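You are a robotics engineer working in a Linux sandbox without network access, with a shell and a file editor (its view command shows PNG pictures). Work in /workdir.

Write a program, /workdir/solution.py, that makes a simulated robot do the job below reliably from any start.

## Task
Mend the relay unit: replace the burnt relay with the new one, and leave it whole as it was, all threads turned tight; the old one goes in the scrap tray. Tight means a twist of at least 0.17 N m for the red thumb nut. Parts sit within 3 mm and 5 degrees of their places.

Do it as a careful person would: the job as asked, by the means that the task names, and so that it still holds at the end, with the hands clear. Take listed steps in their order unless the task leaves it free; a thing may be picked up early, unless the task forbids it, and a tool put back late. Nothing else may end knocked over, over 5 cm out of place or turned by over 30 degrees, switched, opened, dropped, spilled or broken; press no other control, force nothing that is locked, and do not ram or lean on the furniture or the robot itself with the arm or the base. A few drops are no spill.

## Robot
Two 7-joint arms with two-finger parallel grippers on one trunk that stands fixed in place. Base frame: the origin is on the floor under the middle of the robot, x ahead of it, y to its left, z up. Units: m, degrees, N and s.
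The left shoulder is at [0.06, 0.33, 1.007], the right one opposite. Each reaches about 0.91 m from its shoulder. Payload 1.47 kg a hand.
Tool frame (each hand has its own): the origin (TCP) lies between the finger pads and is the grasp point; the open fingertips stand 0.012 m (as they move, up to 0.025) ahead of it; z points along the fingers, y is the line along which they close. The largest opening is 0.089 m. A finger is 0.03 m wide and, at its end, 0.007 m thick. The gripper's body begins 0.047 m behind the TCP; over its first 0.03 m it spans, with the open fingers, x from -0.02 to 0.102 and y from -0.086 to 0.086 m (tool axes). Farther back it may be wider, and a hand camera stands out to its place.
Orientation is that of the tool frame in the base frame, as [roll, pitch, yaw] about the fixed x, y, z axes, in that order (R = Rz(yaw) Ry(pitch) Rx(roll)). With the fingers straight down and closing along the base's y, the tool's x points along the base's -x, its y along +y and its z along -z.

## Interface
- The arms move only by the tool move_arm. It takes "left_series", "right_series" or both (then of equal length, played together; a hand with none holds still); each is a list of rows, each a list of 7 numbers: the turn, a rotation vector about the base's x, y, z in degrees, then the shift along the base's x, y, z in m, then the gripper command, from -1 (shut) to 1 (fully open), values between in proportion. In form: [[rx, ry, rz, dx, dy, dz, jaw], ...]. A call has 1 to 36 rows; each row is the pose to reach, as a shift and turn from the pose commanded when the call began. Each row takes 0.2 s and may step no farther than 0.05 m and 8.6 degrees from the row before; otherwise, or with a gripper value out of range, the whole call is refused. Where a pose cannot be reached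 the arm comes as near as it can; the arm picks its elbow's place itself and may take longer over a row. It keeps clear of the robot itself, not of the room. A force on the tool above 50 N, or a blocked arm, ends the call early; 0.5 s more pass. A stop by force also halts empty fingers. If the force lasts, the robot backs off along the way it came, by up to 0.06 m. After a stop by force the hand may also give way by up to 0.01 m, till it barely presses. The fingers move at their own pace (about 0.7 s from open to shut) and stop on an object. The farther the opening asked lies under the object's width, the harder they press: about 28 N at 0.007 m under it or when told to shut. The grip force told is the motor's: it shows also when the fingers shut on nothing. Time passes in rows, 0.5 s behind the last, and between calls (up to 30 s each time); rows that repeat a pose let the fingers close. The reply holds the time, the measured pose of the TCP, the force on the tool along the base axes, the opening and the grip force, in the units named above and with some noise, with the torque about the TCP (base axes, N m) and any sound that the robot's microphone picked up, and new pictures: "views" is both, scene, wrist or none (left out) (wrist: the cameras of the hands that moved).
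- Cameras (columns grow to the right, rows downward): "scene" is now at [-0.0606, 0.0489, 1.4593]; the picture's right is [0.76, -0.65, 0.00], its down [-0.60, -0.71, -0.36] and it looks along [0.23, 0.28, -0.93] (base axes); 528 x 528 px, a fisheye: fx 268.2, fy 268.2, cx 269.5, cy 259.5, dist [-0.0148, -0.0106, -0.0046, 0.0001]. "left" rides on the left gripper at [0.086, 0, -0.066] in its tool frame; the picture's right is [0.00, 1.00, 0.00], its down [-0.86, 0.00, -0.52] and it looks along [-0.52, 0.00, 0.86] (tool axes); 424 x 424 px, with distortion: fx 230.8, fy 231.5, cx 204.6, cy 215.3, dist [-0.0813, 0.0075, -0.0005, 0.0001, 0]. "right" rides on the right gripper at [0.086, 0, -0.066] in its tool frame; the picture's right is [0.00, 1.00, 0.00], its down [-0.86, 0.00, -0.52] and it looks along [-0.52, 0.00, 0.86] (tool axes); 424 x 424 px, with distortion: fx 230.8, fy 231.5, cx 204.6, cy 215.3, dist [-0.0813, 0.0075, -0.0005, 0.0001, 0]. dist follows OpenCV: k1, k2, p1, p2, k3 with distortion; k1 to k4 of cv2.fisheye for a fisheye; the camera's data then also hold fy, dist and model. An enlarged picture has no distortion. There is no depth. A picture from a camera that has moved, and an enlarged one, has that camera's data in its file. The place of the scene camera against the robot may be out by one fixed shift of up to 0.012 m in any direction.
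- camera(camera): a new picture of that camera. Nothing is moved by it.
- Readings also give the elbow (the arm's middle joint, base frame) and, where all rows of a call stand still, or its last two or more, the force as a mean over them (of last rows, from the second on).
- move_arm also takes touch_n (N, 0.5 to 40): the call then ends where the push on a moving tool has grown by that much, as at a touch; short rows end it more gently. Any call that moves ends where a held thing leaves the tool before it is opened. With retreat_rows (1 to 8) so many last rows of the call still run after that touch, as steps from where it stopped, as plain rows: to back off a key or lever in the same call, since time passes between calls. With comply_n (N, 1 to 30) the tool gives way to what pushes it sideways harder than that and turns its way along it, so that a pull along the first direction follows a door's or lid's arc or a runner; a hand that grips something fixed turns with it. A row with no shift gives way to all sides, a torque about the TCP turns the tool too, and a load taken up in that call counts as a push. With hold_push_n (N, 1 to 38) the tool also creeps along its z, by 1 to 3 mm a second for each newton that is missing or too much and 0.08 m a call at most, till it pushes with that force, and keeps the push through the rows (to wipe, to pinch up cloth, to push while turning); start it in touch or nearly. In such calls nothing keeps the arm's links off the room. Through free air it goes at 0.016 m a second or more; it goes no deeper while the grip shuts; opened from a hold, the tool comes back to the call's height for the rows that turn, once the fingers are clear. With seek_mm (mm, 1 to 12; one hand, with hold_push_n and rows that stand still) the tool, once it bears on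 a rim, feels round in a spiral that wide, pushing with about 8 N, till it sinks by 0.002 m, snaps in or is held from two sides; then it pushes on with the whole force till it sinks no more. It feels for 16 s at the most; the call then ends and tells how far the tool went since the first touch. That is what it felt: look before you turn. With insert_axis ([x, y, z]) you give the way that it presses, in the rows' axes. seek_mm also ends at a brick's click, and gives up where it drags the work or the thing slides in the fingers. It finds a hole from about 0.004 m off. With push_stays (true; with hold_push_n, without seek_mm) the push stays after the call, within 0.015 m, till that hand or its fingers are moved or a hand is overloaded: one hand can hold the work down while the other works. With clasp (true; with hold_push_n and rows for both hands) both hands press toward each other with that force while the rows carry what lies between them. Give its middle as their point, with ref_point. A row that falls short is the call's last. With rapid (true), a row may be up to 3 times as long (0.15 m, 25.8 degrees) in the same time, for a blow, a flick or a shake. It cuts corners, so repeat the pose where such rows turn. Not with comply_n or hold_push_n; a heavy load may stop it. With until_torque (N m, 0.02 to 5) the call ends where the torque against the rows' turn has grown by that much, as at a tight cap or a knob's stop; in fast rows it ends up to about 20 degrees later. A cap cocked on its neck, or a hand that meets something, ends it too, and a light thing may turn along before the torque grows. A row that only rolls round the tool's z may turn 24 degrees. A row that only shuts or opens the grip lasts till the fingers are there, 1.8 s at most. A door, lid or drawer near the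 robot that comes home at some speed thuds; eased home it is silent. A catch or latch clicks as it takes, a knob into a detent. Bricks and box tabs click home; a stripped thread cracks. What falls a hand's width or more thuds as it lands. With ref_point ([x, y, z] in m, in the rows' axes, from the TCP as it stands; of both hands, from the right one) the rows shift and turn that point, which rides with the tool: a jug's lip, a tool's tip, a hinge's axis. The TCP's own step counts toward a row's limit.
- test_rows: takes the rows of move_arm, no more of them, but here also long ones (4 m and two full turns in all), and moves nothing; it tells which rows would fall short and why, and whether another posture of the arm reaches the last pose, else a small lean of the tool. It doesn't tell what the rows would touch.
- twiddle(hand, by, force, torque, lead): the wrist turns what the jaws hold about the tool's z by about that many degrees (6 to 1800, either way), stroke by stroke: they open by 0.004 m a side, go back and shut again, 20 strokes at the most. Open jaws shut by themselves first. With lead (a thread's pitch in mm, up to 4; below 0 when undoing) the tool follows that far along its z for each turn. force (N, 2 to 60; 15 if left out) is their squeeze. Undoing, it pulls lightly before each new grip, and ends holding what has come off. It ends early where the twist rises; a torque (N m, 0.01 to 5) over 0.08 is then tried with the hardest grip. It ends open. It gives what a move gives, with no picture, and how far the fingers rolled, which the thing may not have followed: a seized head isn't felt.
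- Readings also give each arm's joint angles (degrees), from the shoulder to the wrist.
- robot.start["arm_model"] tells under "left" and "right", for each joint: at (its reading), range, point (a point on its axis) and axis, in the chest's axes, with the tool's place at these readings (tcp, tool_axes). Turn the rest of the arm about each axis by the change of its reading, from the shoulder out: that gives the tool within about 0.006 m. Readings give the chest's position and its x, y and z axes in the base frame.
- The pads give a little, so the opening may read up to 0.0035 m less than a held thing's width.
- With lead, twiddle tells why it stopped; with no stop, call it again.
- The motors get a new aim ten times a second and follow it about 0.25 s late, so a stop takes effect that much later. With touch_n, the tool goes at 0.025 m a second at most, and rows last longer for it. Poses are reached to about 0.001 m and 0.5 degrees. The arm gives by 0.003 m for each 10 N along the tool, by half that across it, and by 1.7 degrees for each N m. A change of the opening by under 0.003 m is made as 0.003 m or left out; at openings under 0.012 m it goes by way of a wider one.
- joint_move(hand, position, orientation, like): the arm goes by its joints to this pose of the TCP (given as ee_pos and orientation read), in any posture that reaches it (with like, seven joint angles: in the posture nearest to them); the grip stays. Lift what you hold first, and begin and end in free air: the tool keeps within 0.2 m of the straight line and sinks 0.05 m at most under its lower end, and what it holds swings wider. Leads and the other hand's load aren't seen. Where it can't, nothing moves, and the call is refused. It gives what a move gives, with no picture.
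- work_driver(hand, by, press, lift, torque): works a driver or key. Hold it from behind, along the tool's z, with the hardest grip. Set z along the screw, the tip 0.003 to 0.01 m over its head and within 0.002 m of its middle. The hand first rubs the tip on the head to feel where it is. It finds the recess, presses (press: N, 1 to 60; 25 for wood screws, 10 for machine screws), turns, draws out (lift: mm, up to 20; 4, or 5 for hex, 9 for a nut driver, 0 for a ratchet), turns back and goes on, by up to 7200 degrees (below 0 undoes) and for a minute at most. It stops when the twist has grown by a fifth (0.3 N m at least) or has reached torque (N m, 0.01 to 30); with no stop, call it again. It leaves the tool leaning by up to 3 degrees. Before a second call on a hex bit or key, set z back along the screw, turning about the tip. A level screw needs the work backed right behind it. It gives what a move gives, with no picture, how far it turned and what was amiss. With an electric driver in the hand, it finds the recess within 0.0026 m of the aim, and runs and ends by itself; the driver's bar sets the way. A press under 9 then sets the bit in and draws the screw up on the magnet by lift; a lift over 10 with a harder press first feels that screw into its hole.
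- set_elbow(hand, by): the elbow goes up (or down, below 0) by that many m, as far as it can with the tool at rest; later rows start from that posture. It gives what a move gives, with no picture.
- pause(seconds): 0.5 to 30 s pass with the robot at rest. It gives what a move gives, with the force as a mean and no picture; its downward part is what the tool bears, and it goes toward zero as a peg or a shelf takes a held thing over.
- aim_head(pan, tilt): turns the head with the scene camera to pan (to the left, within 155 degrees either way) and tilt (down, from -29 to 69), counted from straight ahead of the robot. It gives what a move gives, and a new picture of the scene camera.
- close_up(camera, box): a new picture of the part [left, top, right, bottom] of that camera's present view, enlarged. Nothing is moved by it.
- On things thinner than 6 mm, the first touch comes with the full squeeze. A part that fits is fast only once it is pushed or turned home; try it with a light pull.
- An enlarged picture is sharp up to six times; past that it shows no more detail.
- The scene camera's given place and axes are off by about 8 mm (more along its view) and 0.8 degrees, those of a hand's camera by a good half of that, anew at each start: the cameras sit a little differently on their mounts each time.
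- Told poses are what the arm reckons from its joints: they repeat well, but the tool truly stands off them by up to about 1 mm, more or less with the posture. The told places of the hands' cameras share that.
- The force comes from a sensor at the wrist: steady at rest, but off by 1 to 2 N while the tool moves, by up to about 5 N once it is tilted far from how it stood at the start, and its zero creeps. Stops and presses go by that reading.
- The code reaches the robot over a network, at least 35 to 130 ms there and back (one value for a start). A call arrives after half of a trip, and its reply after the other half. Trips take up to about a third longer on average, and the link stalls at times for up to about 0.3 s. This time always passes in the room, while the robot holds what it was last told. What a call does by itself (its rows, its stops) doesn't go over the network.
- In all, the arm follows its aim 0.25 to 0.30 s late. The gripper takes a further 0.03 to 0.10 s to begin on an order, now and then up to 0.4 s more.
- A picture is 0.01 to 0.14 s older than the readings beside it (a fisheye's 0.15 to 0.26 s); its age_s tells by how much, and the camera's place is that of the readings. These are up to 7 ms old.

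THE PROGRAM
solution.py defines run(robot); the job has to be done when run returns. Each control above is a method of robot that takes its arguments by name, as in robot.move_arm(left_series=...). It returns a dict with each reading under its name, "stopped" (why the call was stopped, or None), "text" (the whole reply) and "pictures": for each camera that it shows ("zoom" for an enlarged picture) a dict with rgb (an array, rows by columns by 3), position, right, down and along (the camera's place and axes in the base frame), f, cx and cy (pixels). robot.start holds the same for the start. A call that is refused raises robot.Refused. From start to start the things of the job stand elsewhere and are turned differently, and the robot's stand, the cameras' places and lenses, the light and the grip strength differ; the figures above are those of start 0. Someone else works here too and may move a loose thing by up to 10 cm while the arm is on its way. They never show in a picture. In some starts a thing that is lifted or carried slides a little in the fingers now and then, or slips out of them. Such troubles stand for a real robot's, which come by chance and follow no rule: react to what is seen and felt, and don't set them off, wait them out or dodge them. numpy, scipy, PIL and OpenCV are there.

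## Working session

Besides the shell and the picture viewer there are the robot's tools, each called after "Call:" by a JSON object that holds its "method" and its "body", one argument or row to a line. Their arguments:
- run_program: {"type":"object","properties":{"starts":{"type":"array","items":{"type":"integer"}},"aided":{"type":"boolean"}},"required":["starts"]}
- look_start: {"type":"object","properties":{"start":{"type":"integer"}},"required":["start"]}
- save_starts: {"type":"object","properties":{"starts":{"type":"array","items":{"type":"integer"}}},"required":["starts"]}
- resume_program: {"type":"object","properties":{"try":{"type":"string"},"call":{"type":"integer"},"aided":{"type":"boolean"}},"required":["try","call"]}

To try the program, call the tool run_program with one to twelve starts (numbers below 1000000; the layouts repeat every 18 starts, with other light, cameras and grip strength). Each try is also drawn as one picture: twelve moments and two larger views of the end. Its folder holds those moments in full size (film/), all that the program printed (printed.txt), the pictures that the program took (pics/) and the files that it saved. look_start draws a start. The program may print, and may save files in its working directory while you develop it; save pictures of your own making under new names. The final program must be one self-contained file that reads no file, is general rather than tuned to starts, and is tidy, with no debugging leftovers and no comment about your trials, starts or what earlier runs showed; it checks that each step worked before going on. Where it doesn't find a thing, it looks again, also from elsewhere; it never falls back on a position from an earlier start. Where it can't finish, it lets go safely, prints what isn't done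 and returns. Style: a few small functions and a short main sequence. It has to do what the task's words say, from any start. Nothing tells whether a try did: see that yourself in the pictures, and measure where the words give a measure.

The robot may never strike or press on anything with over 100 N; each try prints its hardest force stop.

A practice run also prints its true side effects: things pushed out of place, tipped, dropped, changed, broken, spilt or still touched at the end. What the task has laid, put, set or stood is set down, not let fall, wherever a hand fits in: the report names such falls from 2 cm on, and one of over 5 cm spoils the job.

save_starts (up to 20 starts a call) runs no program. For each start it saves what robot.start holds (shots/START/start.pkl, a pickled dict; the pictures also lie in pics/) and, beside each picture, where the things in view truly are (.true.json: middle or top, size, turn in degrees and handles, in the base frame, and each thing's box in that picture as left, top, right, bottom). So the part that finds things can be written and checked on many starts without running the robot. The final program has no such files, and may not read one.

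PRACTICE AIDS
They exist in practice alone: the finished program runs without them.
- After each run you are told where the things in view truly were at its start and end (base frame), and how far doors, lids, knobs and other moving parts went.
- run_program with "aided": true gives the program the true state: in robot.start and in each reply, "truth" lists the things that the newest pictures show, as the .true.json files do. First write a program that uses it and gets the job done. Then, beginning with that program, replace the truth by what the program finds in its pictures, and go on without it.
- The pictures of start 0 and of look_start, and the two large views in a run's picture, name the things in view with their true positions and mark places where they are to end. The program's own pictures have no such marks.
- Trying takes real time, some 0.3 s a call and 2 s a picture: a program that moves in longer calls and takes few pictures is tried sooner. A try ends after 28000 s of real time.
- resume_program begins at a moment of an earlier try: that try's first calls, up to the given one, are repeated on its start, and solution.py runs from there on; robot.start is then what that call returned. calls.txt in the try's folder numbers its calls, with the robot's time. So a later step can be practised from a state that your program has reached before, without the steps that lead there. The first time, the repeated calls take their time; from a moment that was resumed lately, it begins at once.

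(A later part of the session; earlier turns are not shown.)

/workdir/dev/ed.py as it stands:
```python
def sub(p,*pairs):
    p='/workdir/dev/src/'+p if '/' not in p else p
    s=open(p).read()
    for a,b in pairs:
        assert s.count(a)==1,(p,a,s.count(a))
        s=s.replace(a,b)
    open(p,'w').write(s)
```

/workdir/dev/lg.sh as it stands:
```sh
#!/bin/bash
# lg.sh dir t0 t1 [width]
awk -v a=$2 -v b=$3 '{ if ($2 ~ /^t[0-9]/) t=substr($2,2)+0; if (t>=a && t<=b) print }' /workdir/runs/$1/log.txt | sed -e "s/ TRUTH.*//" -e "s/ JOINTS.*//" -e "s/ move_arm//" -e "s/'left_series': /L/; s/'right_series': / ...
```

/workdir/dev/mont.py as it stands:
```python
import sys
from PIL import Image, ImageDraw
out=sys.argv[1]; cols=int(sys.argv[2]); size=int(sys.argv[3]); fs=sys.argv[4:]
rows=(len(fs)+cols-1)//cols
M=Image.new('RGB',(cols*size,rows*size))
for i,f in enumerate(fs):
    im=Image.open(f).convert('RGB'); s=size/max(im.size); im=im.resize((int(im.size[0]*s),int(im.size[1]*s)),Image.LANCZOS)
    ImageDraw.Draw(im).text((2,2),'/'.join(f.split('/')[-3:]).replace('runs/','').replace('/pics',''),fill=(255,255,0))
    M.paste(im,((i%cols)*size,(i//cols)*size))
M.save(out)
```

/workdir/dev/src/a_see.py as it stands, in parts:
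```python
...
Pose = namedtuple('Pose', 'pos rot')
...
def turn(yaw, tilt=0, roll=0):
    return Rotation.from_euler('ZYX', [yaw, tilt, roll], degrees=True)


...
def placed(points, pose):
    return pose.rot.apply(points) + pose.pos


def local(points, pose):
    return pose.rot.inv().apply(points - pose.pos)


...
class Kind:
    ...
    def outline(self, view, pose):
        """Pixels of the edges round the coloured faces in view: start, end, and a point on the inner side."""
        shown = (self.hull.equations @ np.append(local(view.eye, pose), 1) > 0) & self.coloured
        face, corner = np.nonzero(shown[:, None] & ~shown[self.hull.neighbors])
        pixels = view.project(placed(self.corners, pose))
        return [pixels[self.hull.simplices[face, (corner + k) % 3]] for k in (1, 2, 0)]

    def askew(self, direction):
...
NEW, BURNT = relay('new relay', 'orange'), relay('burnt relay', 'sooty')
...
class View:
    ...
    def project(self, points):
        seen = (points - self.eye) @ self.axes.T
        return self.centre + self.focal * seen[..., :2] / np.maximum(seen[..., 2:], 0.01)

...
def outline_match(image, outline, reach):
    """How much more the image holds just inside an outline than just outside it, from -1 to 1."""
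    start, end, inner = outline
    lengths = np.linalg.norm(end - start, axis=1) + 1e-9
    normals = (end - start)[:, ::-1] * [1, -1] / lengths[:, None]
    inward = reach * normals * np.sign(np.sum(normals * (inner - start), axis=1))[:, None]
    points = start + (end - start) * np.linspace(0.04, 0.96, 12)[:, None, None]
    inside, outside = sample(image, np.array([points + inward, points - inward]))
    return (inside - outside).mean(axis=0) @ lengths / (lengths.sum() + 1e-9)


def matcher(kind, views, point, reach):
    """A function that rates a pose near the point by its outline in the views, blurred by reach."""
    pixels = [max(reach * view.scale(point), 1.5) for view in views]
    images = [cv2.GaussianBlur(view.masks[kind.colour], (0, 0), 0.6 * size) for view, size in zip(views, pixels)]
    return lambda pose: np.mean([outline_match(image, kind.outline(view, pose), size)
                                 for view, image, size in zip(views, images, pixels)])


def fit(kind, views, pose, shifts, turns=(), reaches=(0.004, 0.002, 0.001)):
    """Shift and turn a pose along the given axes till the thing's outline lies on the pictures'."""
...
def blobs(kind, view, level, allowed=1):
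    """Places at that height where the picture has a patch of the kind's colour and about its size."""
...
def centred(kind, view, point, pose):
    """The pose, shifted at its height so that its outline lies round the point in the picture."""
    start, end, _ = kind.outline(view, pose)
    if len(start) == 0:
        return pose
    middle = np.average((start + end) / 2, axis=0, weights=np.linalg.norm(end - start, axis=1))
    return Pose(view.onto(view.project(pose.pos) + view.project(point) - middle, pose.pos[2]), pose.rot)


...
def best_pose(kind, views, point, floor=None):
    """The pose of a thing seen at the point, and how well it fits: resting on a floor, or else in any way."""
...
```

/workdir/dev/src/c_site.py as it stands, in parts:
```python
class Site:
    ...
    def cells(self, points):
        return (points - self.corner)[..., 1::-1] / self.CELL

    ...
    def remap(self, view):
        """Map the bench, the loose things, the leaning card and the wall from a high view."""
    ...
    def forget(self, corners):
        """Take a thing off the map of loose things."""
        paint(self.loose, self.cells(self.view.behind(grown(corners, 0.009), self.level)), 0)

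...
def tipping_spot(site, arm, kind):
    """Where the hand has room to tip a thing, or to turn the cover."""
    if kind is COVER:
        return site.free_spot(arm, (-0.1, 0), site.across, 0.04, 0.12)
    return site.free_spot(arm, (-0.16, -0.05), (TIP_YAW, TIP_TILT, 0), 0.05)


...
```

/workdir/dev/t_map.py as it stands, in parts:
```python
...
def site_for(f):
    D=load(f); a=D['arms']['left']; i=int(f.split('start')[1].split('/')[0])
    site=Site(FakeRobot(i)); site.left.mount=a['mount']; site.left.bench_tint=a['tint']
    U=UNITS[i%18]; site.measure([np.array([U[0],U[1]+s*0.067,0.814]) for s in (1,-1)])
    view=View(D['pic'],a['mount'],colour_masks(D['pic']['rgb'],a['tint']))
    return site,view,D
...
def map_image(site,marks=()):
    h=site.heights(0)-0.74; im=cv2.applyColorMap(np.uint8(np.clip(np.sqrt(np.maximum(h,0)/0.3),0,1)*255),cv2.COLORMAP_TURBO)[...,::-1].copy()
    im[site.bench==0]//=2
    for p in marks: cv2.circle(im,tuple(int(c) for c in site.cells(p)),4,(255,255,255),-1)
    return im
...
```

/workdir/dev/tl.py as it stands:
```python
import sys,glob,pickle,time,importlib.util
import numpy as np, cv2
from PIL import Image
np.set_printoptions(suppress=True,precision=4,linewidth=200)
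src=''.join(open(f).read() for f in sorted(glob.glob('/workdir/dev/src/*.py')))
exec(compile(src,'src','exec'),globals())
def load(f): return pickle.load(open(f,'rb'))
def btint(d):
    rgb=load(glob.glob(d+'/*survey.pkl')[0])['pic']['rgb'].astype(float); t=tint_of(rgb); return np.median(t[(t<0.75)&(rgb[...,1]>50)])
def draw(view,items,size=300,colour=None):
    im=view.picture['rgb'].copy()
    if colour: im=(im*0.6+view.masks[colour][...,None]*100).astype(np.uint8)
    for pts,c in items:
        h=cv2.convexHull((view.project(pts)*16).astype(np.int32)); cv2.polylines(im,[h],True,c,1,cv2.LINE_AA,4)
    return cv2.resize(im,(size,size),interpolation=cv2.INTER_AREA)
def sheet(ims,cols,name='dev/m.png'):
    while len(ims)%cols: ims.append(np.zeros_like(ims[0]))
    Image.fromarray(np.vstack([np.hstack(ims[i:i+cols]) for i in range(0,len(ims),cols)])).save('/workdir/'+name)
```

```bash
cd /workdir; python3 dev/mont.py dev/m.png 4 360 $(ls runs/009_start3/*find_burnt_socket.jpg | head -1) $(ls runs/009_start5/*find_burnt_socket.jpg | head -1) $(ls runs/009_start15/*find_burnt_socket.jpg | head -1) $(ls runs/009_start11/*find_burnt_socket.jpg | head -1)
```

```text
(no output)
```

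View /workdir/dev/m.png

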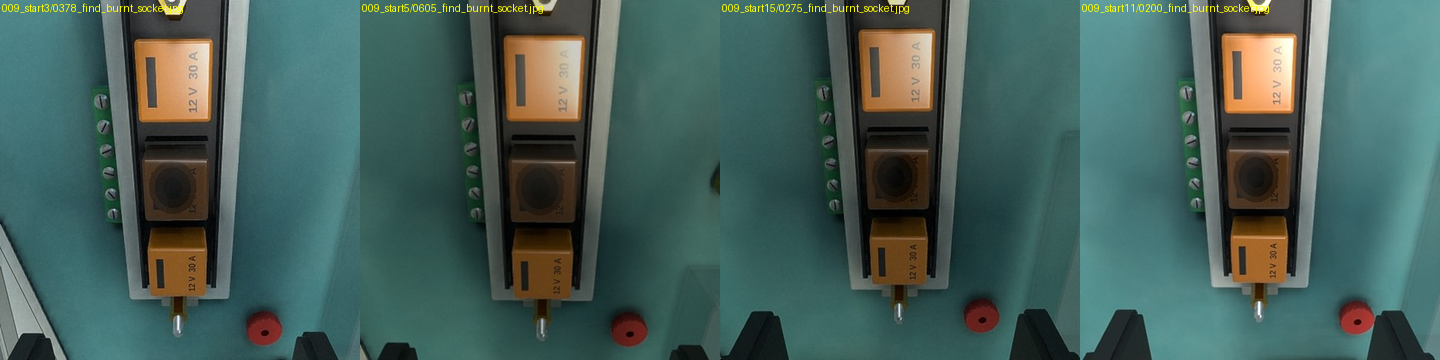

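```bash
cd /workdir; ls runs/009_start3/ | grep -E "^0(04|05|10|12)[0-9].*jpg"; cat > dev/t_x.py <<'E'
from t_map import *
ims=[]
for n,P in (('0048',Pose(np.array([0.4528,0.0973,0.7539]),turn(76,90))),('0104',Pose(np.array([0.4515,0.1004,0.7538]),turn(81,90))),('0124',Pose(np.array([0.4828,0.0865,0.7538]),turn(81,90)))):
    fs=sorted(glob.glob('runs/009_start3/*.pkl')); k=[i for i,f in enumerate(fs) if 'survey' in f and f.split('/')[-1][:4]>=n][0]
    site,view,D=site_for(fs[k]); site.remap(view)
    a=map_image(site); site.forget(placed(NEW.body,P)); b=map_image(site,[tipping_spot(site,site.left,NEW)])
    c=site.cells(P.pos).astype(int); crop=lambda im: cv2.resize(im[max(c[1]-50,0):c[1]+50,c[0]-50:c[0]+50],(300,300),interpolation=cv2.INTER_NEAREST)
    ims+=[crop(a),crop(b)]
    for f in fs[k+1:k+3]:
        s,v,D=site_for(f); print(f,[ (t['centre'],t['yaw'],t['tilt']) for t in D['truth'] if t['name']=='relay' and t['centre'][0]<0.55])
        ims.append(draw(v,[(placed(NEW.corners,P),(0,255,0))],300,'orange'))
sheet(ims,4)
E
cd dev/..; python3 dev/t_x.py
```

```text
0048_survey.jpg
0052_inspect.jpg
0054_inspect.jpg
0056_pick.jpg
0104_survey.jpg
0108_inspect.jpg
0124_survey.jpg
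0128_inspect.jpg
runs/009_start3/0052_inspect.pkl [([0.451, 0.09, 0.754], -105.0, 90)]
runs/009_start3/0054_inspect.pkl [([0.451, 0.09, 0.754], -105.0, 90)]
runs/009_start3/0108_inspect.pkl [([0.449, 0.094, 0.754], -105.0, 90)]
runs/009_start3/0110_inspect.pkl [([0.449, 0.094, 0.754], -105.0, 90)]
runs/009_start3/0128_inspect.pkl [([0.48, 0.08, 0.754], -104.0, 90)]
runs/009_start3/0130_inspect.pkl [([0.48, 0.08, 0.754], -104.0, 90)]
```

View /workdir/dev/m.png

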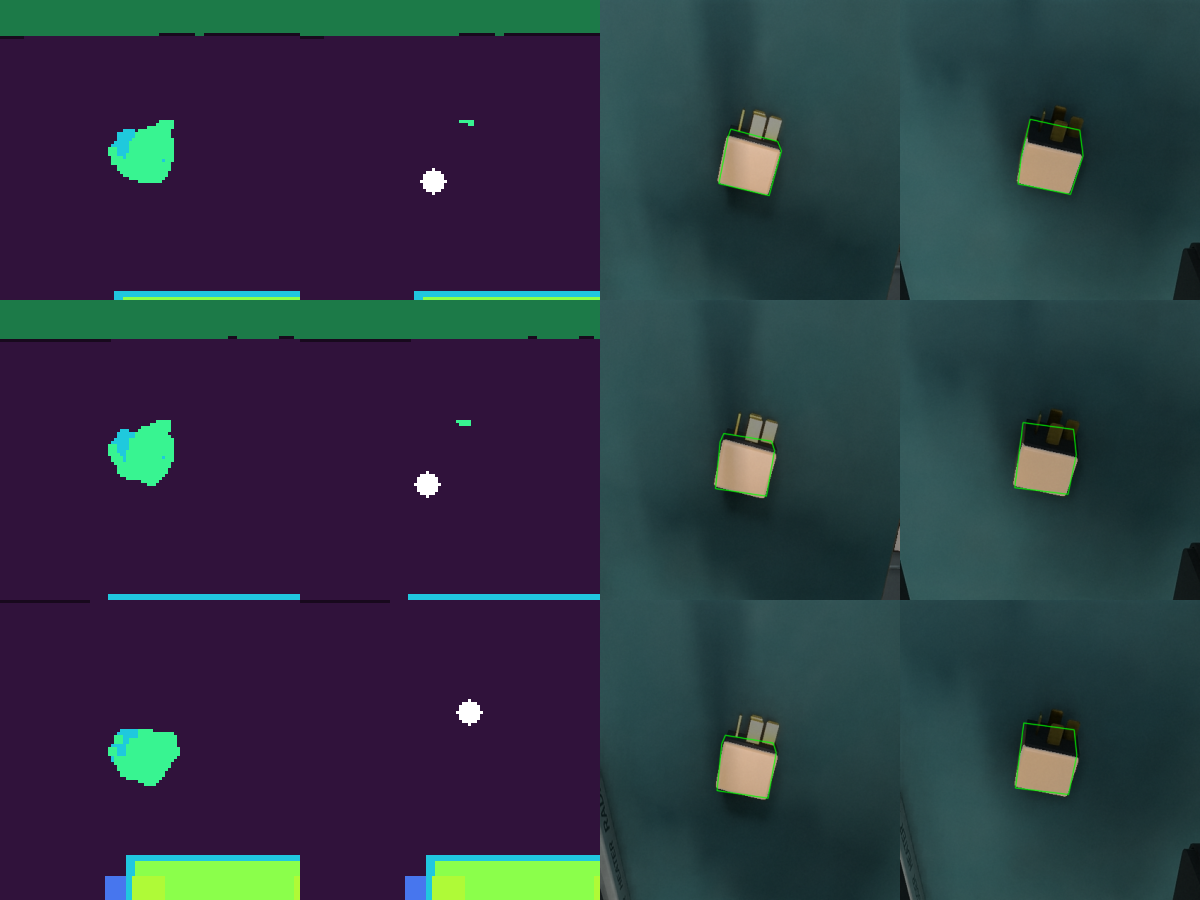

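```bash
cd /workdir; cat > dev/t_x.py <<'E'
from t_map import *
vs=[site_for(f'runs/009_start3/{n}_inspect.pkl')[1] for n in ('0108','0110')]
P=Pose(np.array([0.4515,0.1004,0.7538]),turn(81,90))
for yaw in range(69,86,2):
    p,s=fit(NEW,vs,Pose(P.pos,turn(yaw,90)),[X,Y],(),(0.002,0.001)); print(yaw,p.pos,round(s,3),[round(matcher(NEW,[v],p.pos,0.001)(p),2) for v in vs],[len(NEW.outline(v,p)[0]) for v in vs])
print(best_pose(NEW,vs,blobs(NEW,vs[0],0.755)[0],0.7398))
E
python3 dev/t_x.py; cat dev/t_pose.py
```

```text
69 [0.451  0.1007 0.7538] 0.545 [np.float64(0.6), np.float64(0.49)] [4, 6]
71 [0.4511 0.1006 0.7538] 0.644 [np.float64(0.72), np.float64(0.57)] [4, 6]
73 [0.4511 0.1005 0.7538] 0.72 [np.float64(0.8), np.float64(0.64)] [4, 6]
75 [0.4512 0.1005 0.7538] 0.752 [np.float64(0.83), np.float64(0.67)] [4, 6]
77 [0.4512 0.1005 0.7538] 0.733 [np.float64(0.81), np.float64(0.66)] [4, 6]
79 [0.4513 0.1005 0.7538] 0.667 [np.float64(0.73), np.float64(0.6)] [4, 6]
81 [0.4521 0.1003 0.7538] 0.588 [np.float64(0.54), np.float64(0.64)] [4, 4]
83 [0.4515 0.1005 0.7538] 0.539 [np.float64(0.51), np.float64(0.57)] [4, 4]
85 [0.4517 0.1007 0.7538] 0.455 [np.float64(0.43), np.float64(0.48)] [4, 4]
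(Pose(pos=array([0.4515, 0.1004, 0.7538]), rot=Rotation.from_matrix(array([[ 0.    , -0.9885,  0.1509],
                            [ 0.    ,  0.1509,  0.9885],
                            [-1.    ,  0.    ,  0.    ]]))), np.float64(0.623424160289763))
from t_map import *
ims=[]
for f,K in [('0311',NUT),('0330',NUT),('0332',NUT),('0347',NUT),('0360',NUT),('0246',NUT),('0215',COVER),('0144',TRAY),('0027',NEW),('0164',NEW)]:
    site,view,D=site_for(f'runs/008_start15/{f}_inspect.pkl')
    c=view.onto(view.centre,0.75); p=min(blobs(K,view,0.75),key=lambda p:apart(p,c)); t0=time.time()
    pose,score=best_pose(K,[view],p,0.74)
    t=min([t for t in D['truth'] if 'centre' in t],key=lambda t:apart(np.array(t['centre']),pose.pos))
    print(f,K.name,pose.pos,round(yaw_of(pose)),round(tipped(pose)),round(score,2),'|',t['name'],t['centre'],t['yaw'],t['tilt'],round(time.time()-t0,1))
    ims.append(draw(view,[(placed(K.corners,pose),(255,255,0))]+([(placed(K.foot[1],pose),(0,0,255))] if K.foot else [])))
sheet(ims,5)
```

```bash
cd /workdir; cat > dev/brief.sh <<'E'
#!/bin/bash
# brief.sh dir t0 t1 [width]: only notes, grips, stops
/workdir/dev/lg.sh $1 $2 $3 ${4:-170} | grep -E "#|grip<|stopped|twiddle|leant|\|\||jaws<release" | grep -v -E "# fit nut|# solve_mount" | sed -e 's/^ *# /  #/' -e 's/ F\[[^]]*\]//' 
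E
chmod +x dev/brief.sh; dev/brief.sh 009_start11 50 900; dev/brief.sh 009_start15 50 300
```

```text
  #best_pose new relay -> (P([0.7439,0.1928,0.754],yaw 20,tip 90),0.8183)
  #plan_grasp new relay -> G(left,[-4.7,-1.7,17.5],[200.0,0.0,0.0],0.046)
  #fit new relay -> (P([0.7438,0.1925,0.754],yaw 20,tip 90),0.8735)
38 t72.3 jaws<grip<take<pick {L1} [0.7389,0.1905,0.7718] [-160,0,0] gap 0.0279
42 t83.6 feel<put<move_aside<make_ready {L25,touch_n: 2.5} [0.4986,0.146,0.7719] [-105,0,0] gap 0.0279 || stopped in row 12 touch
43 t84.6 jaws<release<put<move_aside {L1} [0.4985,0.146,0.7718] [-105,0,0] gap 0.0399
  #best_pose new relay -> (P([0.5,0.152,0.754],yaw 82,tip 90),0.5495)
  #best_pose new relay -> (P([0.4986,0.1543,0.7533],yaw 76,tip 83),0.8067)
  #plan_grasp new relay -> G(left,[1.8,7.2,17.6],[256.0,-25.0,0.0],0.050)
  #fit new relay -> (P([0.4978,0.1518,0.7533],yaw 76,tip 83),0.5135)
60 t118.1 jaws<grip<take<pick {L1} [0.5008,0.1614,0.7711] [-104,-25,0] gap 0.0279
64 t127.3 feel<put<tip_up<make_ready {L25,touch_n: 2.5} [0.4956,0.1349,0.7767] [-105,58,0] gap 0.0279 || stopped in row 10 touch
65 t128.3 jaws<release<put<tip_up {L1} [0.4955,0.1349,0.7767] [-105,58,0] gap 0.0399
  #best_pose new relay -> (P([0.4982,0.1482,0.7645],yaw 75,tip 0),0.8410)
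  #plan_grasp new relay -> G(left,[0.0,0.0,17.5],[75.0,0.0,-0.0],0.046)
  #nut_rise  -> 0.0001
85 t163.5 feel<twiddle<take_nut_off {L8,touch_n: 4} [0.6503,0.2683,0.8356] [75,0,0] gap 0.038
86 t229.9 twiddle<take_nut_off twiddle {force: 30,by: -1800,lead: -0.8} [0.6504,0.2677,0.8374] [-4,-1,0] gap 0.038 || fingers rolled: -1000.0 | strokes: 6
87 t230.7 jaws<release<take_nut_off {L1} [0.6504,0.2677,0.8374] [-4,-1,0] gap 0.038
  #nut_rise  -> 0.0028
97 t252.2 feel<twiddle<take_nut_off {L7,touch_n: 4} [0.6498,0.2682,0.8384] [75,0,0] gap 0.038
98 t321.2 twiddle<take_nut_off twiddle {force: 30,by: -1800,lead: -0.8} [0.6507,0.2679,0.8404] [-5,0,0] gap 0.0372 || fingers rolled: -1000.0 | strokes: 6
99 t322.0 jaws<release<take_nut_off {L1} [0.6507,0.2679,0.8404] [-5,0,0] gap 0.0372
  #nut_rise  -> 0.0043
109 t343.5 feel<twiddle<take_nut_off {L7,touch_n: 4} [0.6496,0.2683,0.8398] [75,0,0] gap 0.038
110 t353.5 twiddle<take_nut_off twiddle {force: 30,by: -1800,lead: -0.8} [0.6506,0.2672,0.8456] [-5,0,0] gap 0.0244 || fingers rolled: -280.0 | strokes: 2 
111 t354.3 jaws<grip<take_nut_off {L1} [0.6506,0.2672,0.8454] [-5,0,0] gap 0.0244
115 t363.4 feel<put<take_nut_off {L25,touch_n: 2.5} [0.58,0.3219,0.7686] [-55,0,0] gap 0.0244 || stopped in row 12 touch
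116 t364.4 jaws<release<put<take_nut_off {L1} [0.58,0.3219,0.7686] [-55,0,0] gap 0.0363
  #nut_rise  -> None
  #nut_rise  -> 0.0003
133 t395.9 feel<twiddle<take_nut_off {L8,touch_n: 4} [0.6498,0.1341,0.8361] [75,0,0] gap 0.038
134 t464.4 twiddle<take_nut_off twiddle {force: 30,by: -1800,lead: -0.8} [0.6512,0.1335,0.838] [-15,0,0] gap 0.038 || fingers rolled: -990.0 | strokes: 6
135 t465.2 jaws<release<take_nut_off {L1} [0.6512,0.1335,0.8379] [-15,0,0] gap 0.038
  #nut_rise  -> 0.0025
145 t486.5 feel<twiddle<take_nut_off {L7,touch_n: 4} [0.6498,0.134,0.8377] [75,0,0] gap 0.038
146 t555.0 twiddle<take_nut_off twiddle {force: 30,by: -1800,lead: -0.8} [0.6503,0.1337,0.8401] [-15,-1,1] gap 0.0372 || fingers rolled: -990.0 | strokes
147 t555.8 jaws<release<take_nut_off {L1} [0.6502,0.1337,0.8401] [-15,-1,1] gap 0.0372
  #nut_rise  -> 0.0043
157 t577.1 feel<twiddle<take_nut_off {L7,touch_n: 4} [0.6501,0.1344,0.8402] [75,0,0] gap 0.038
158 t587.1 twiddle<take_nut_off twiddle {force: 30,by: -1800,lead: -0.8} [0.6509,0.1336,0.8463] [-15,0,0] gap 0.0248 || fingers rolled: -270.0 | strokes
159 t587.9 jaws<grip<take_nut_off {L1} [0.6508,0.1336,0.8461] [-15,0,0] gap 0.0248
163 t597.8 feel<put<take_nut_off {L25,touch_n: 2.5} [0.59,0.0708,0.7685] [-65,0,0] gap 0.0248 || stopped in row 12 touch
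164 t598.8 jaws<release<put<take_nut_off {L1} [0.59,0.0709,0.7684] [-65,0,0] gap 0.0367
  #nut_rise  -> None
180 t632.3 feel<feel_top<take_cover_off {L32,touch_n: 2} [0.6503,0.2016,0.8316] [90,0,0] gap 0.0 || stopped in row 18 touch
  #feel_top  -> 0.0671
184 t639.4 jaws<grip<take<lift_cover {L1} [0.65,0.2007,0.8083] [90,0,0] gap 0.0521
188 t651.7 feel<put<lift_cover<take_cover_off {L25,touch_n: 2.5} [0.5194,0.2706,0.7882] [90,0,0] gap 0.0521 || stopped in row 12 touch
189 t652.7 jaws<release<put<lift_cover {L1} [0.5193,0.2705,0.7882] [90,0,0] gap 0.0645
197 t671.5 feel<feel_top<take_cover_off {L32,touch_n: 2} [0.6495,0.2015,0.8246] [90,0,0] gap 0.0 || stopped in row 26 touch
  #feel_top  -> 0.0601
  #PRINT the relays are not to be seen; looking again
  #best_pose tray -> (P([0.6094,0.4304,0.751],yaw 93,tip 0),0.4532)
214 t696.4 jaws<grip<take<scrap_old_relay {L1} [0.6504,0.2013,0.805] [90,0,0] gap 0.0279
215 t698.2 feel<take<scrap_old_relay {L6,touch_n: 30} [0.649,0.2019,0.8243] [90,0,0] gap 0.0279 || heard: pop
  #best_pose new relay -> (P([0.5198,0.3016,0.7545],yaw -112,tip 90),0.5378)
  #best_pose new relay -> (P([0.5182,0.3012,0.7542],yaw 69,tip 87),0.7870)
  #plan_grasp new relay -> G(left,[0.0,0.0,17.5],[69.0,0.0,-0.0],0.049)
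  #fit new relay -> (P([0.5141,0.294,0.7542],yaw 69,tip 87),0.6944)
38 t71.5 jaws<grip<take<pick {L1} [0.5137,0.2939,0.7715] [69,0,0] gap 0.0
  #PRINT the fingers missed the new relay; looking again
39 t72.5 jaws<release<let_go {L1} [0.5137,0.294,0.7715] [69,0,0] gap 0.0119
  #best_pose new relay -> (P([0.4849,0.2254,0.7545],yaw 68,tip 90),0.7090)
  #plan_grasp new relay -> G(left,[0.0,0.0,17.5],[68.0,0.0,-0.0],0.046)
  #fit new relay -> (P([0.4843,0.2253,0.7545],yaw 68,tip 90),0.8832)
54 t95.2 jaws<grip<take<pick {L1} [0.4842,0.225,0.772] [68,0,0] gap 0.0281
58 t103.1 feel<put<move_aside<make_ready {L25,touch_n: 2.5} [0.4995,0.1479,0.7722] [75,0,0] gap 0.0281 || stopped in row 11 touch
59 t104.2 jaws<release<put<move_aside {L1} [0.4994,0.1479,0.7722] [75,0,0] gap 0.04
  #best_pose new relay -> (P([0.5003,0.1488,0.7545],yaw 83,tip 90),0.5284)
  #best_pose new relay -> (P([0.4994,0.1492,0.7547],yaw 76,tip 88),0.8518)
  #plan_grasp new relay -> G(left,[0.0,0.0,17.5],[166.0,0.0,0.0],0.056)
  #fit new relay -> (P([0.4999,0.1494,0.7547],yaw 76,tip 88),0.8179)
74 t130.7 jaws<grip<take<pick {L1} [0.4996,0.149,0.7725] [166,0,0] gap 0.0367
78 t139.3 feel<put<move_aside<make_ready {L25,touch_n: 2.5} [0.53,0.1486,0.7729] [165,0,0] gap 0.0367 || stopped in row 14 touch
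79 t140.4 jaws<release<put<move_aside {L1} [0.5301,0.1485,0.7729] [165,0,0] gap 0.049
  #best_pose new relay -> (P([0.5319,0.1532,0.7545],yaw 83,tip 90),0.5376)
  #best_pose new relay -> (P([0.5309,0.1535,0.7552],yaw 76,tip 88),0.8563)
  #plan_grasp new relay -> G(left,[0.0,0.0,17.5],[76.0,0.0,-0.0],0.048)
  #fit new relay -> (P([0.5307,0.1532,0.7552],yaw 76,tip 88),0.8559)
94 t165.6 jaws<grip<take<pick {L1} [0.5304,0.1529,0.7724] [76,0,0] gap 0.0281
98 t173.5 feel<put<move_aside<make_ready {L25,touch_n: 2.5} [0.4992,0.1486,0.7724] [75,0,0] gap 0.0281 || stopped in row 13 touch
99 t174.5 jaws<release<put<move_aside {L1} [0.4992,0.1486,0.7723] [75,0,0] gap 0.04
  #best_pose new relay -> (P([0.4998,0.148,0.7545],yaw 83,tip 90),0.5180)
  #best_pose new relay -> (P([0.4983,0.15,0.7542],yaw 77,tip 84),0.8208)
  #plan_grasp new relay -> G(left,[1.7,7.2,17.2],[257.0,-25.0,0.0],0.050)
  #fit new relay -> (P([0.497,0.1482,0.7542],yaw 77,tip 84),0.5079)
115 t203.2 jaws<grip<take<pick {L1} [0.5,0.1572,0.7716] [-104,-25,0] gap 0.0281
119 t212.4 feel<put<tip_up<make_ready {L25,touch_n: 2.5} [0.4959,0.1326,0.7763] [-105,59,0] gap 0.0281 || stopped in row 10 touch
120 t213.4 jaws<release<put<tip_up {L1} [0.4959,0.1326,0.7763] [-105,59,0] gap 0.04
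  #best_pose new relay -> (P([0.4991,0.1449,0.765],yaw 76,tip 0),0.7231)
  #plan_grasp new relay -> None
  #plan_grasp new relay -> G(left,[0.0,0.0,17.5],[166.0,0.0,0.0],0.046)
  #fit new relay -> (P([0.4983,0.1447,0.765],yaw 76,tip 0),0.8576)
137 t243.9 jaws<grip<take<pick {L1} [0.4983,0.1445,0.7826] [166,0,0] gap 0.0281
141 t252.1 feel<put<move_aside<make_ready {L25,touch_n: 2.5} [0.5296,0.1485,0.7826] [-180,0,0] gap 0.0281 || stopped in row 12 touch
142 t253.1 jaws<release<put<move_aside {L1} [0.5296,0.1485,0.7826] [-180,0,0] gap 0.04
  #best_pose new relay -> (P([0.5306,0.1482,0.765],yaw 90,tip 0),0.7975)
  #plan_grasp new relay -> G(left,[0.0,0.0,17.5],[270.0,0.0,0.0],0.046)
  #nut_rise  -> -0.0002
160 t283.1 feel<twiddle<take_nut_off {L8,touch_n: 4} [0.6497,0.2654,0.8358] [75,0,0] gap 0.0382
```

```bash
cd /workdir; dev/brief.sh 009_start5 50 330 140; dev/brief.sh 009_start5 780 1000 140
```

```text
  #best_pose new relay -> (P([0.5279,-0.0589,0.7538],yaw -138,tip 90),0.6746)
  #plan_grasp new relay -> G(left,[0.0,0.0,17.5],[42.0,0.0,-0.0],0.046)
  #fit new relay -> (P([0.5283,-0.0595,0.7538],yaw -138,tip 90),0.8724)
38 t64.6 jaws<grip<take<pick {L1} [0.5286,-0.0597,0.7714] [42,0,0] gap 0.0282
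43 t78.2 feel<put<move_aside<make_ready {L25,touch_n: 2.5} [0.4002,-0.03,0.7714] [-105,0,0] gap 0.0282 || stopped in row 12 
44 t79.3 jaws<release<put<move_aside {L1} [0.4001,-0.03,0.7713] [-105,0,0] gap 0.04
  #best_pose new relay -> (P([0.3995,-0.0293,0.7538],yaw 82,tip 90),0.5550)
  #best_pose new relay -> (P([0.3987,-0.0285,0.754],yaw 75,tip 87),0.8442)
  #plan_grasp new relay -> G(left,[0.0,0.0,17.5],[75.0,0.0,-0.0],0.048)
  #fit new relay -> (P([0.3988,-0.0284,0.754],yaw 75,tip 87),0.8399)
60 t108.4 jaws<grip<take<pick {L1} [0.3988,-0.0286,0.7712] [75,0,0] gap 0.0282
64 t117.5 feel<put<move_aside<make_ready {L25,touch_n: 2.5} [0.4694,-0.0303,0.7713] [75,0,0] gap 0.0282 || stopped in row 13 
65 t118.5 jaws<release<put<move_aside {L1} [0.4694,-0.0303,0.7713] [75,0,0] gap 0.04
  #best_pose new relay -> (P([0.4691,-0.0312,0.7538],yaw 82,tip 90),0.5500)
  #best_pose new relay -> (P([0.4675,-0.0293,0.7534],yaw 77,tip 84),0.8028)
  #plan_grasp new relay -> G(left,[0.0,0.0,17.5],[77.0,0.0,-0.0],0.050)
  #fit new relay -> (P([0.4679,-0.0287,0.7534],yaw 77,tip 84),0.6117)
80 t144.0 jaws<grip<take<pick {L1} [0.4681,-0.0289,0.7711] [77,0,0] gap 0.0282
84 t153.2 feel<put<move_aside<make_ready {L25,touch_n: 2.5} [0.3997,-0.0299,0.7711] [75,0,0] gap 0.0282 || stopped in row 16
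85 t154.2 jaws<release<put<move_aside {L1} [0.3997,-0.0299,0.7711] [75,0,0] gap 0.04
  #best_pose new relay -> (P([0.3985,-0.0324,0.7538],yaw 83,tip 90),0.5259)
  #best_pose new relay -> (P([0.3977,-0.0317,0.7542],yaw 76,tip 87),0.8286)
  #plan_grasp new relay -> G(left,[0.0,0.0,17.5],[76.0,0.0,-0.0],0.048)
  #fit new relay -> (P([0.3974,-0.0313,0.7542],yaw 76,tip 87),0.8392)
100 t181.7 jaws<grip<take<pick {L1} [0.3974,-0.0315,0.7716] [76,0,0] gap 0.0282
104 t190.8 feel<put<move_aside<make_ready {L25,touch_n: 2.5} [0.4499,-0.0396,0.7715] [75,0,0] gap 0.0282 || stopped in row 1
105 t191.8 jaws<release<put<move_aside {L1} [0.4499,-0.0396,0.7715] [75,0,0] gap 0.04
  #best_pose new relay -> (P([0.4491,-0.0403,0.7538],yaw 82,tip 90),0.5389)
  #best_pose new relay -> (P([0.4482,-0.0393,0.7537],yaw 76,tip 87),0.8022)
  #plan_grasp new relay -> G(left,[0.0,0.0,17.5],[76.0,0.0,-0.0],0.048)
  #fit new relay -> (P([0.4481,-0.0391,0.7537],yaw 76,tip 87),0.8428)
120 t216.6 jaws<grip<take<pick {L1} [0.4484,-0.0388,0.7711] [76,0,0] gap 0.0282
124 t225.0 feel<put<move_aside<make_ready {L25,touch_n: 2.5} [0.3997,-0.0299,0.7712] [75,0,0] gap 0.0282 || stopped in row 1
125 t226.1 jaws<release<put<move_aside {L1} [0.3996,-0.0299,0.7712] [75,0,0] gap 0.04
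  #best_pose new relay -> (P([0.3987,-0.0309,0.7538],yaw 83,tip 90),0.5418)
  #best_pose new relay -> (P([0.3978,-0.0302,0.754],yaw 76,tip 87),0.8412)
  #plan_grasp new relay -> G(left,[0.0,0.0,17.5],[76.0,0.0,-0.0],0.048)
  #fit new relay -> (P([0.3978,-0.0303,0.754],yaw 76,tip 87),0.8365)
140 t252.9 jaws<grip<take<pick {L1} [0.3973,-0.0303,0.7713] [76,0,0] gap 0.0282
144 t262.1 feel<put<move_aside<make_ready {L25,touch_n: 2.5} [0.4698,-0.03,0.7713] [75,0,0] gap 0.0282 || stopped in row 14 
145 t263.2 jaws<release<put<move_aside {L1} [0.4697,-0.0299,0.7713] [75,0,0] gap 0.04
  #best_pose new relay -> (P([0.4688,-0.0303,0.7538],yaw 75,tip 90),0.7223)
  #plan_grasp new relay -> G(left,[0.0,0.0,17.5],[75.0,0.0,-0.0],0.046)
  #fit new relay -> (P([0.4693,-0.0303,0.7538],yaw 75,tip 90),0.8712)
160 t288.2 jaws<grip<take<pick {L1} [0.469,-0.03,0.7717] [75,0,0] gap 0.0282
164 t296.4 feel<put<move_aside<make_ready {L25,touch_n: 2.5} [0.3998,-0.0297,0.7719] [75,0,0] gap 0.0282 || stopped in row 1
165 t297.4 jaws<release<put<move_aside {L1} [0.3998,-0.0297,0.7719] [75,0,0] gap 0.04
  #best_pose new relay -> (P([0.3988,-0.03,0.7538],yaw 75,tip 90),0.7180)
  #plan_grasp new relay -> G(left,[0.0,0.0,17.5],[75.0,0.0,-0.0],0.046)
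  #fit new relay -> (P([0.399,-0.0298,0.7538],yaw 75,tip 90),0.8755)
180 t321.6 jaws<grip<take<pick {L1} [0.3987,-0.0301,0.7716] [75,0,0] gap 0.0282
448 t782.1 feel<put<move_aside<make_ready {L25,touch_n: 2.5} [0.3999,-0.0292,0.771] [75,0,0] gap 0.0282 || stopped in row 14 
449 t783.2 jaws<release<put<move_aside {L1} [0.3998,-0.0292,0.771] [75,0,0] gap 0.04
  #best_pose new relay -> (P([0.399,-0.0311,0.7538],yaw 83,tip 90),0.5150)
  #best_pose new relay -> (P([0.3973,-0.0292,0.7536],yaw 76,tip 84),0.8093)
  #plan_grasp new relay -> G(left,[1.8,7.2,17.1],[256.0,-25.0,0.0],0.050)
  #fit new relay -> (P([0.3976,-0.0315,0.7536],yaw 76,tip 84),0.4732)
465 t812.7 jaws<grip<take<pick {L1} [0.3996,-0.0222,0.7708] [-104,-25,0] gap 0.0282
469 t822.1 feel<put<tip_up<make_ready {L25,touch_n: 2.5} [0.3949,-0.0457,0.7758] [-105,59,0] gap 0.0282 || stopped in row 10 
470 t823.2 jaws<release<put<tip_up {L1} [0.3949,-0.0457,0.7758] [-105,59,0] gap 0.04
  #best_pose new relay -> (P([0.398,-0.0321,0.7643],yaw 75,tip 0),0.8128)
  #plan_grasp new relay -> G(left,[0.0,0.0,17.5],[75.0,0.0,-0.0],0.046)
  #nut_rise  -> -0.0001
490 t859.0 feel<twiddle<take_nut_off {L8,touch_n: 4} [0.5495,0.167,0.8349] [75,0,0] gap 0.0381
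491 t926.1 twiddle<take_nut_off twiddle {force: 30,by: -1800,lead: -0.8} [0.5495,0.1671,0.8389] [-4,0,-1] gap 0.0381 || fing
492 t927.0 jaws<release<take_nut_off {L1} [0.5496,0.1671,0.8389] [-4,0,-1] gap 0.0381
  #nut_rise  -> 0.0021
502 t948.7 feel<twiddle<take_nut_off {L7,touch_n: 4} [0.5492,0.1672,0.8371] [75,0,0] gap 0.0381
```

```bash
cd /workdir/dev; cat ed.py; python3 - <<'E'
from ed import sub
sub('a_see.py',
('''        """Pixels of the edges round the coloured faces in view: start, end, and a point on the inner side."""
        shown = (self.hull.equations @ np.append(local(view.eye, pose), 1) > 0) & self.coloured
        face, corner = np.nonzero(shown[:, None] & ~shown[self.hull.neighbors])
        pixels = view.project(placed(self.corners, pose))
        return [pixels[self.hull.simplices[face, (corner + k) % 3]] for k in (1, 2, 0)]
''','''        """The edges round the coloured faces in view: pixels of start, end and the inner side, and their weights.

        A face that is seen nearly edge on counts only in part.
        """
        eye = local(view.eye, pose)
        shown = np.clip(self.hull.equations @ np.append(eye, 1) / (0.1 * np.linalg.norm(eye)), 0, 1) * self.coloured
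        steps = shown[:, None] - shown[self.hull.neighbors]
        face, corner = np.nonzero(steps > 1e-6)
        pixels = view.project(placed(self.corners, pose))
        start, end, inner = (pixels[self.hull.simplices[face, (corner + k) % 3]] for k in (1, 2, 0))
        return start, end, inner, steps[face, corner] * np.linalg.norm(end - start, axis=1)
'''),
('''    start, end, inner = outline
    lengths = np.linalg.norm(end - start, axis=1) + 1e-9
    normals = (end - start)[:, ::-1] * [1, -1] / lengths[:, None]
''','''    start, end, inner, weights = outline
    normals = (end - start)[:, ::-1] * [1, -1] / (np.linalg.norm(end - start, axis=1)[:, None] + 1e-9)
'''),
('''@ lengths / (lengths.sum() + 1e-9)''','''@ weights / (weights.sum() + 1e-9)'''),
('''    start, end, _ = kind.outline(view, pose)
    if len(start) == 0:
        return pose
    middle = np.average((start + end) / 2, axis=0, weights=np.linalg.norm(end - start, axis=1))
''','''    start, end, _, weights = kind.outline(view, pose)
    if weights.sum() == 0:
        return pose
    middle = np.average((start + end) / 2, axis=0, weights=weights)
'''))
E
cd ..; python3 dev/t_x.py; python3 dev/t_pose.py
```

```text
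def sub(p,*pairs):
    p='/workdir/dev/src/'+p if '/' not in p else p
    s=open(p).read()
    for a,b in pairs:
        assert s.count(a)==1,(p,a,s.count(a))
        s=s.replace(a,b)
    open(p,'w').write(s)
69 [0.451  0.1007 0.7538] 0.545 [np.float64(0.6), np.float64(0.49)] [4, 6]
71 [0.4511 0.1006 0.7538] 0.649 [np.float64(0.72), np.float64(0.58)] [4, 7]
73 [0.4512 0.1005 0.7538] 0.736 [np.float64(0.8), np.float64(0.67)] [4, 7]
75 [0.4512 0.1005 0.7538] 0.78 [np.float64(0.83), np.float64(0.73)] [4, 7]
77 [0.4513 0.1004 0.7538] 0.773 [np.float64(0.8), np.float64(0.74)] [4, 7]
79 [0.4514 0.1004 0.7538] 0.72 [np.float64(0.73), np.float64(0.71)] [4, 7]
81 [0.4515 0.1004 0.7538] 0.637 [np.float64(0.62), np.float64(0.66)] [4, 7]
83 [0.4515 0.1005 0.7538] 0.539 [np.float64(0.51), np.float64(0.57)] [4, 4]
85 [0.4517 0.1007 0.7538] 0.455 [np.float64(0.43), np.float64(0.48)] [4, 4]
(Pose(pos=array([0.4513, 0.1004, 0.7538]), rot=Rotation.from_matrix(array([[ 0.    , -0.9699,  0.2435],
                            [ 0.    ,  0.2435,  0.9699],
                            [-1.    , -0.    ,  0.    ]]))), np.float64(0.7839427905777038))
0311 nut [0.606  0.2422 0.749 ] 138 35 0.86 | red thumb nut [0.606, 0.244, 0.749] -118.0 35 0.4
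0330 nut [0.6056 0.2424 0.749 ] 87 35 0.86 | red thumb nut [0.606, 0.244, 0.749] -133.0 35 0.4
0332 nut [0.6058 0.2424 0.749 ] 93 35 0.88 | red thumb nut [0.606, 0.244, 0.749] -133.0 35 0.4
0347 nut [0.6016 0.2467 0.752 ] 94 90 0.74 | red thumb nut [0.602, 0.248, 0.752] -176.0 90 0.4
0360 nut [0.6023 0.2471 0.752 ] 94 90 0.73 | red thumb nut [0.602, 0.248, 0.752] -176.0 90 0.4
0246 nut [0.5889 0.069  0.749 ] -89 35 0.86 | red thumb nut [0.589, 0.069, 0.747] 72.0 0 0.4
0215 cover [0.4592 0.1989 0.7635] 90 0 0.59 | clear relay cover [0.459, 0.201, 0.764] -90.0 0 0.1
0144 tray [0.7029 0.4369 0.751 ] 83 0 0.5 | scrap tray [0.702, 0.439, 0.751] -97.0 0 0.1
0027 new relay [0.5192 0.3003 0.754 ] 68 90 0.83 | relay [0.517, 0.296, 0.754] -112.0 90 0.2
0164 new relay [0.5296 0.1998 0.7645] -65 0 0.79 | relay [0.529, 0.2, 0.758] 115.0 0 0.3
```

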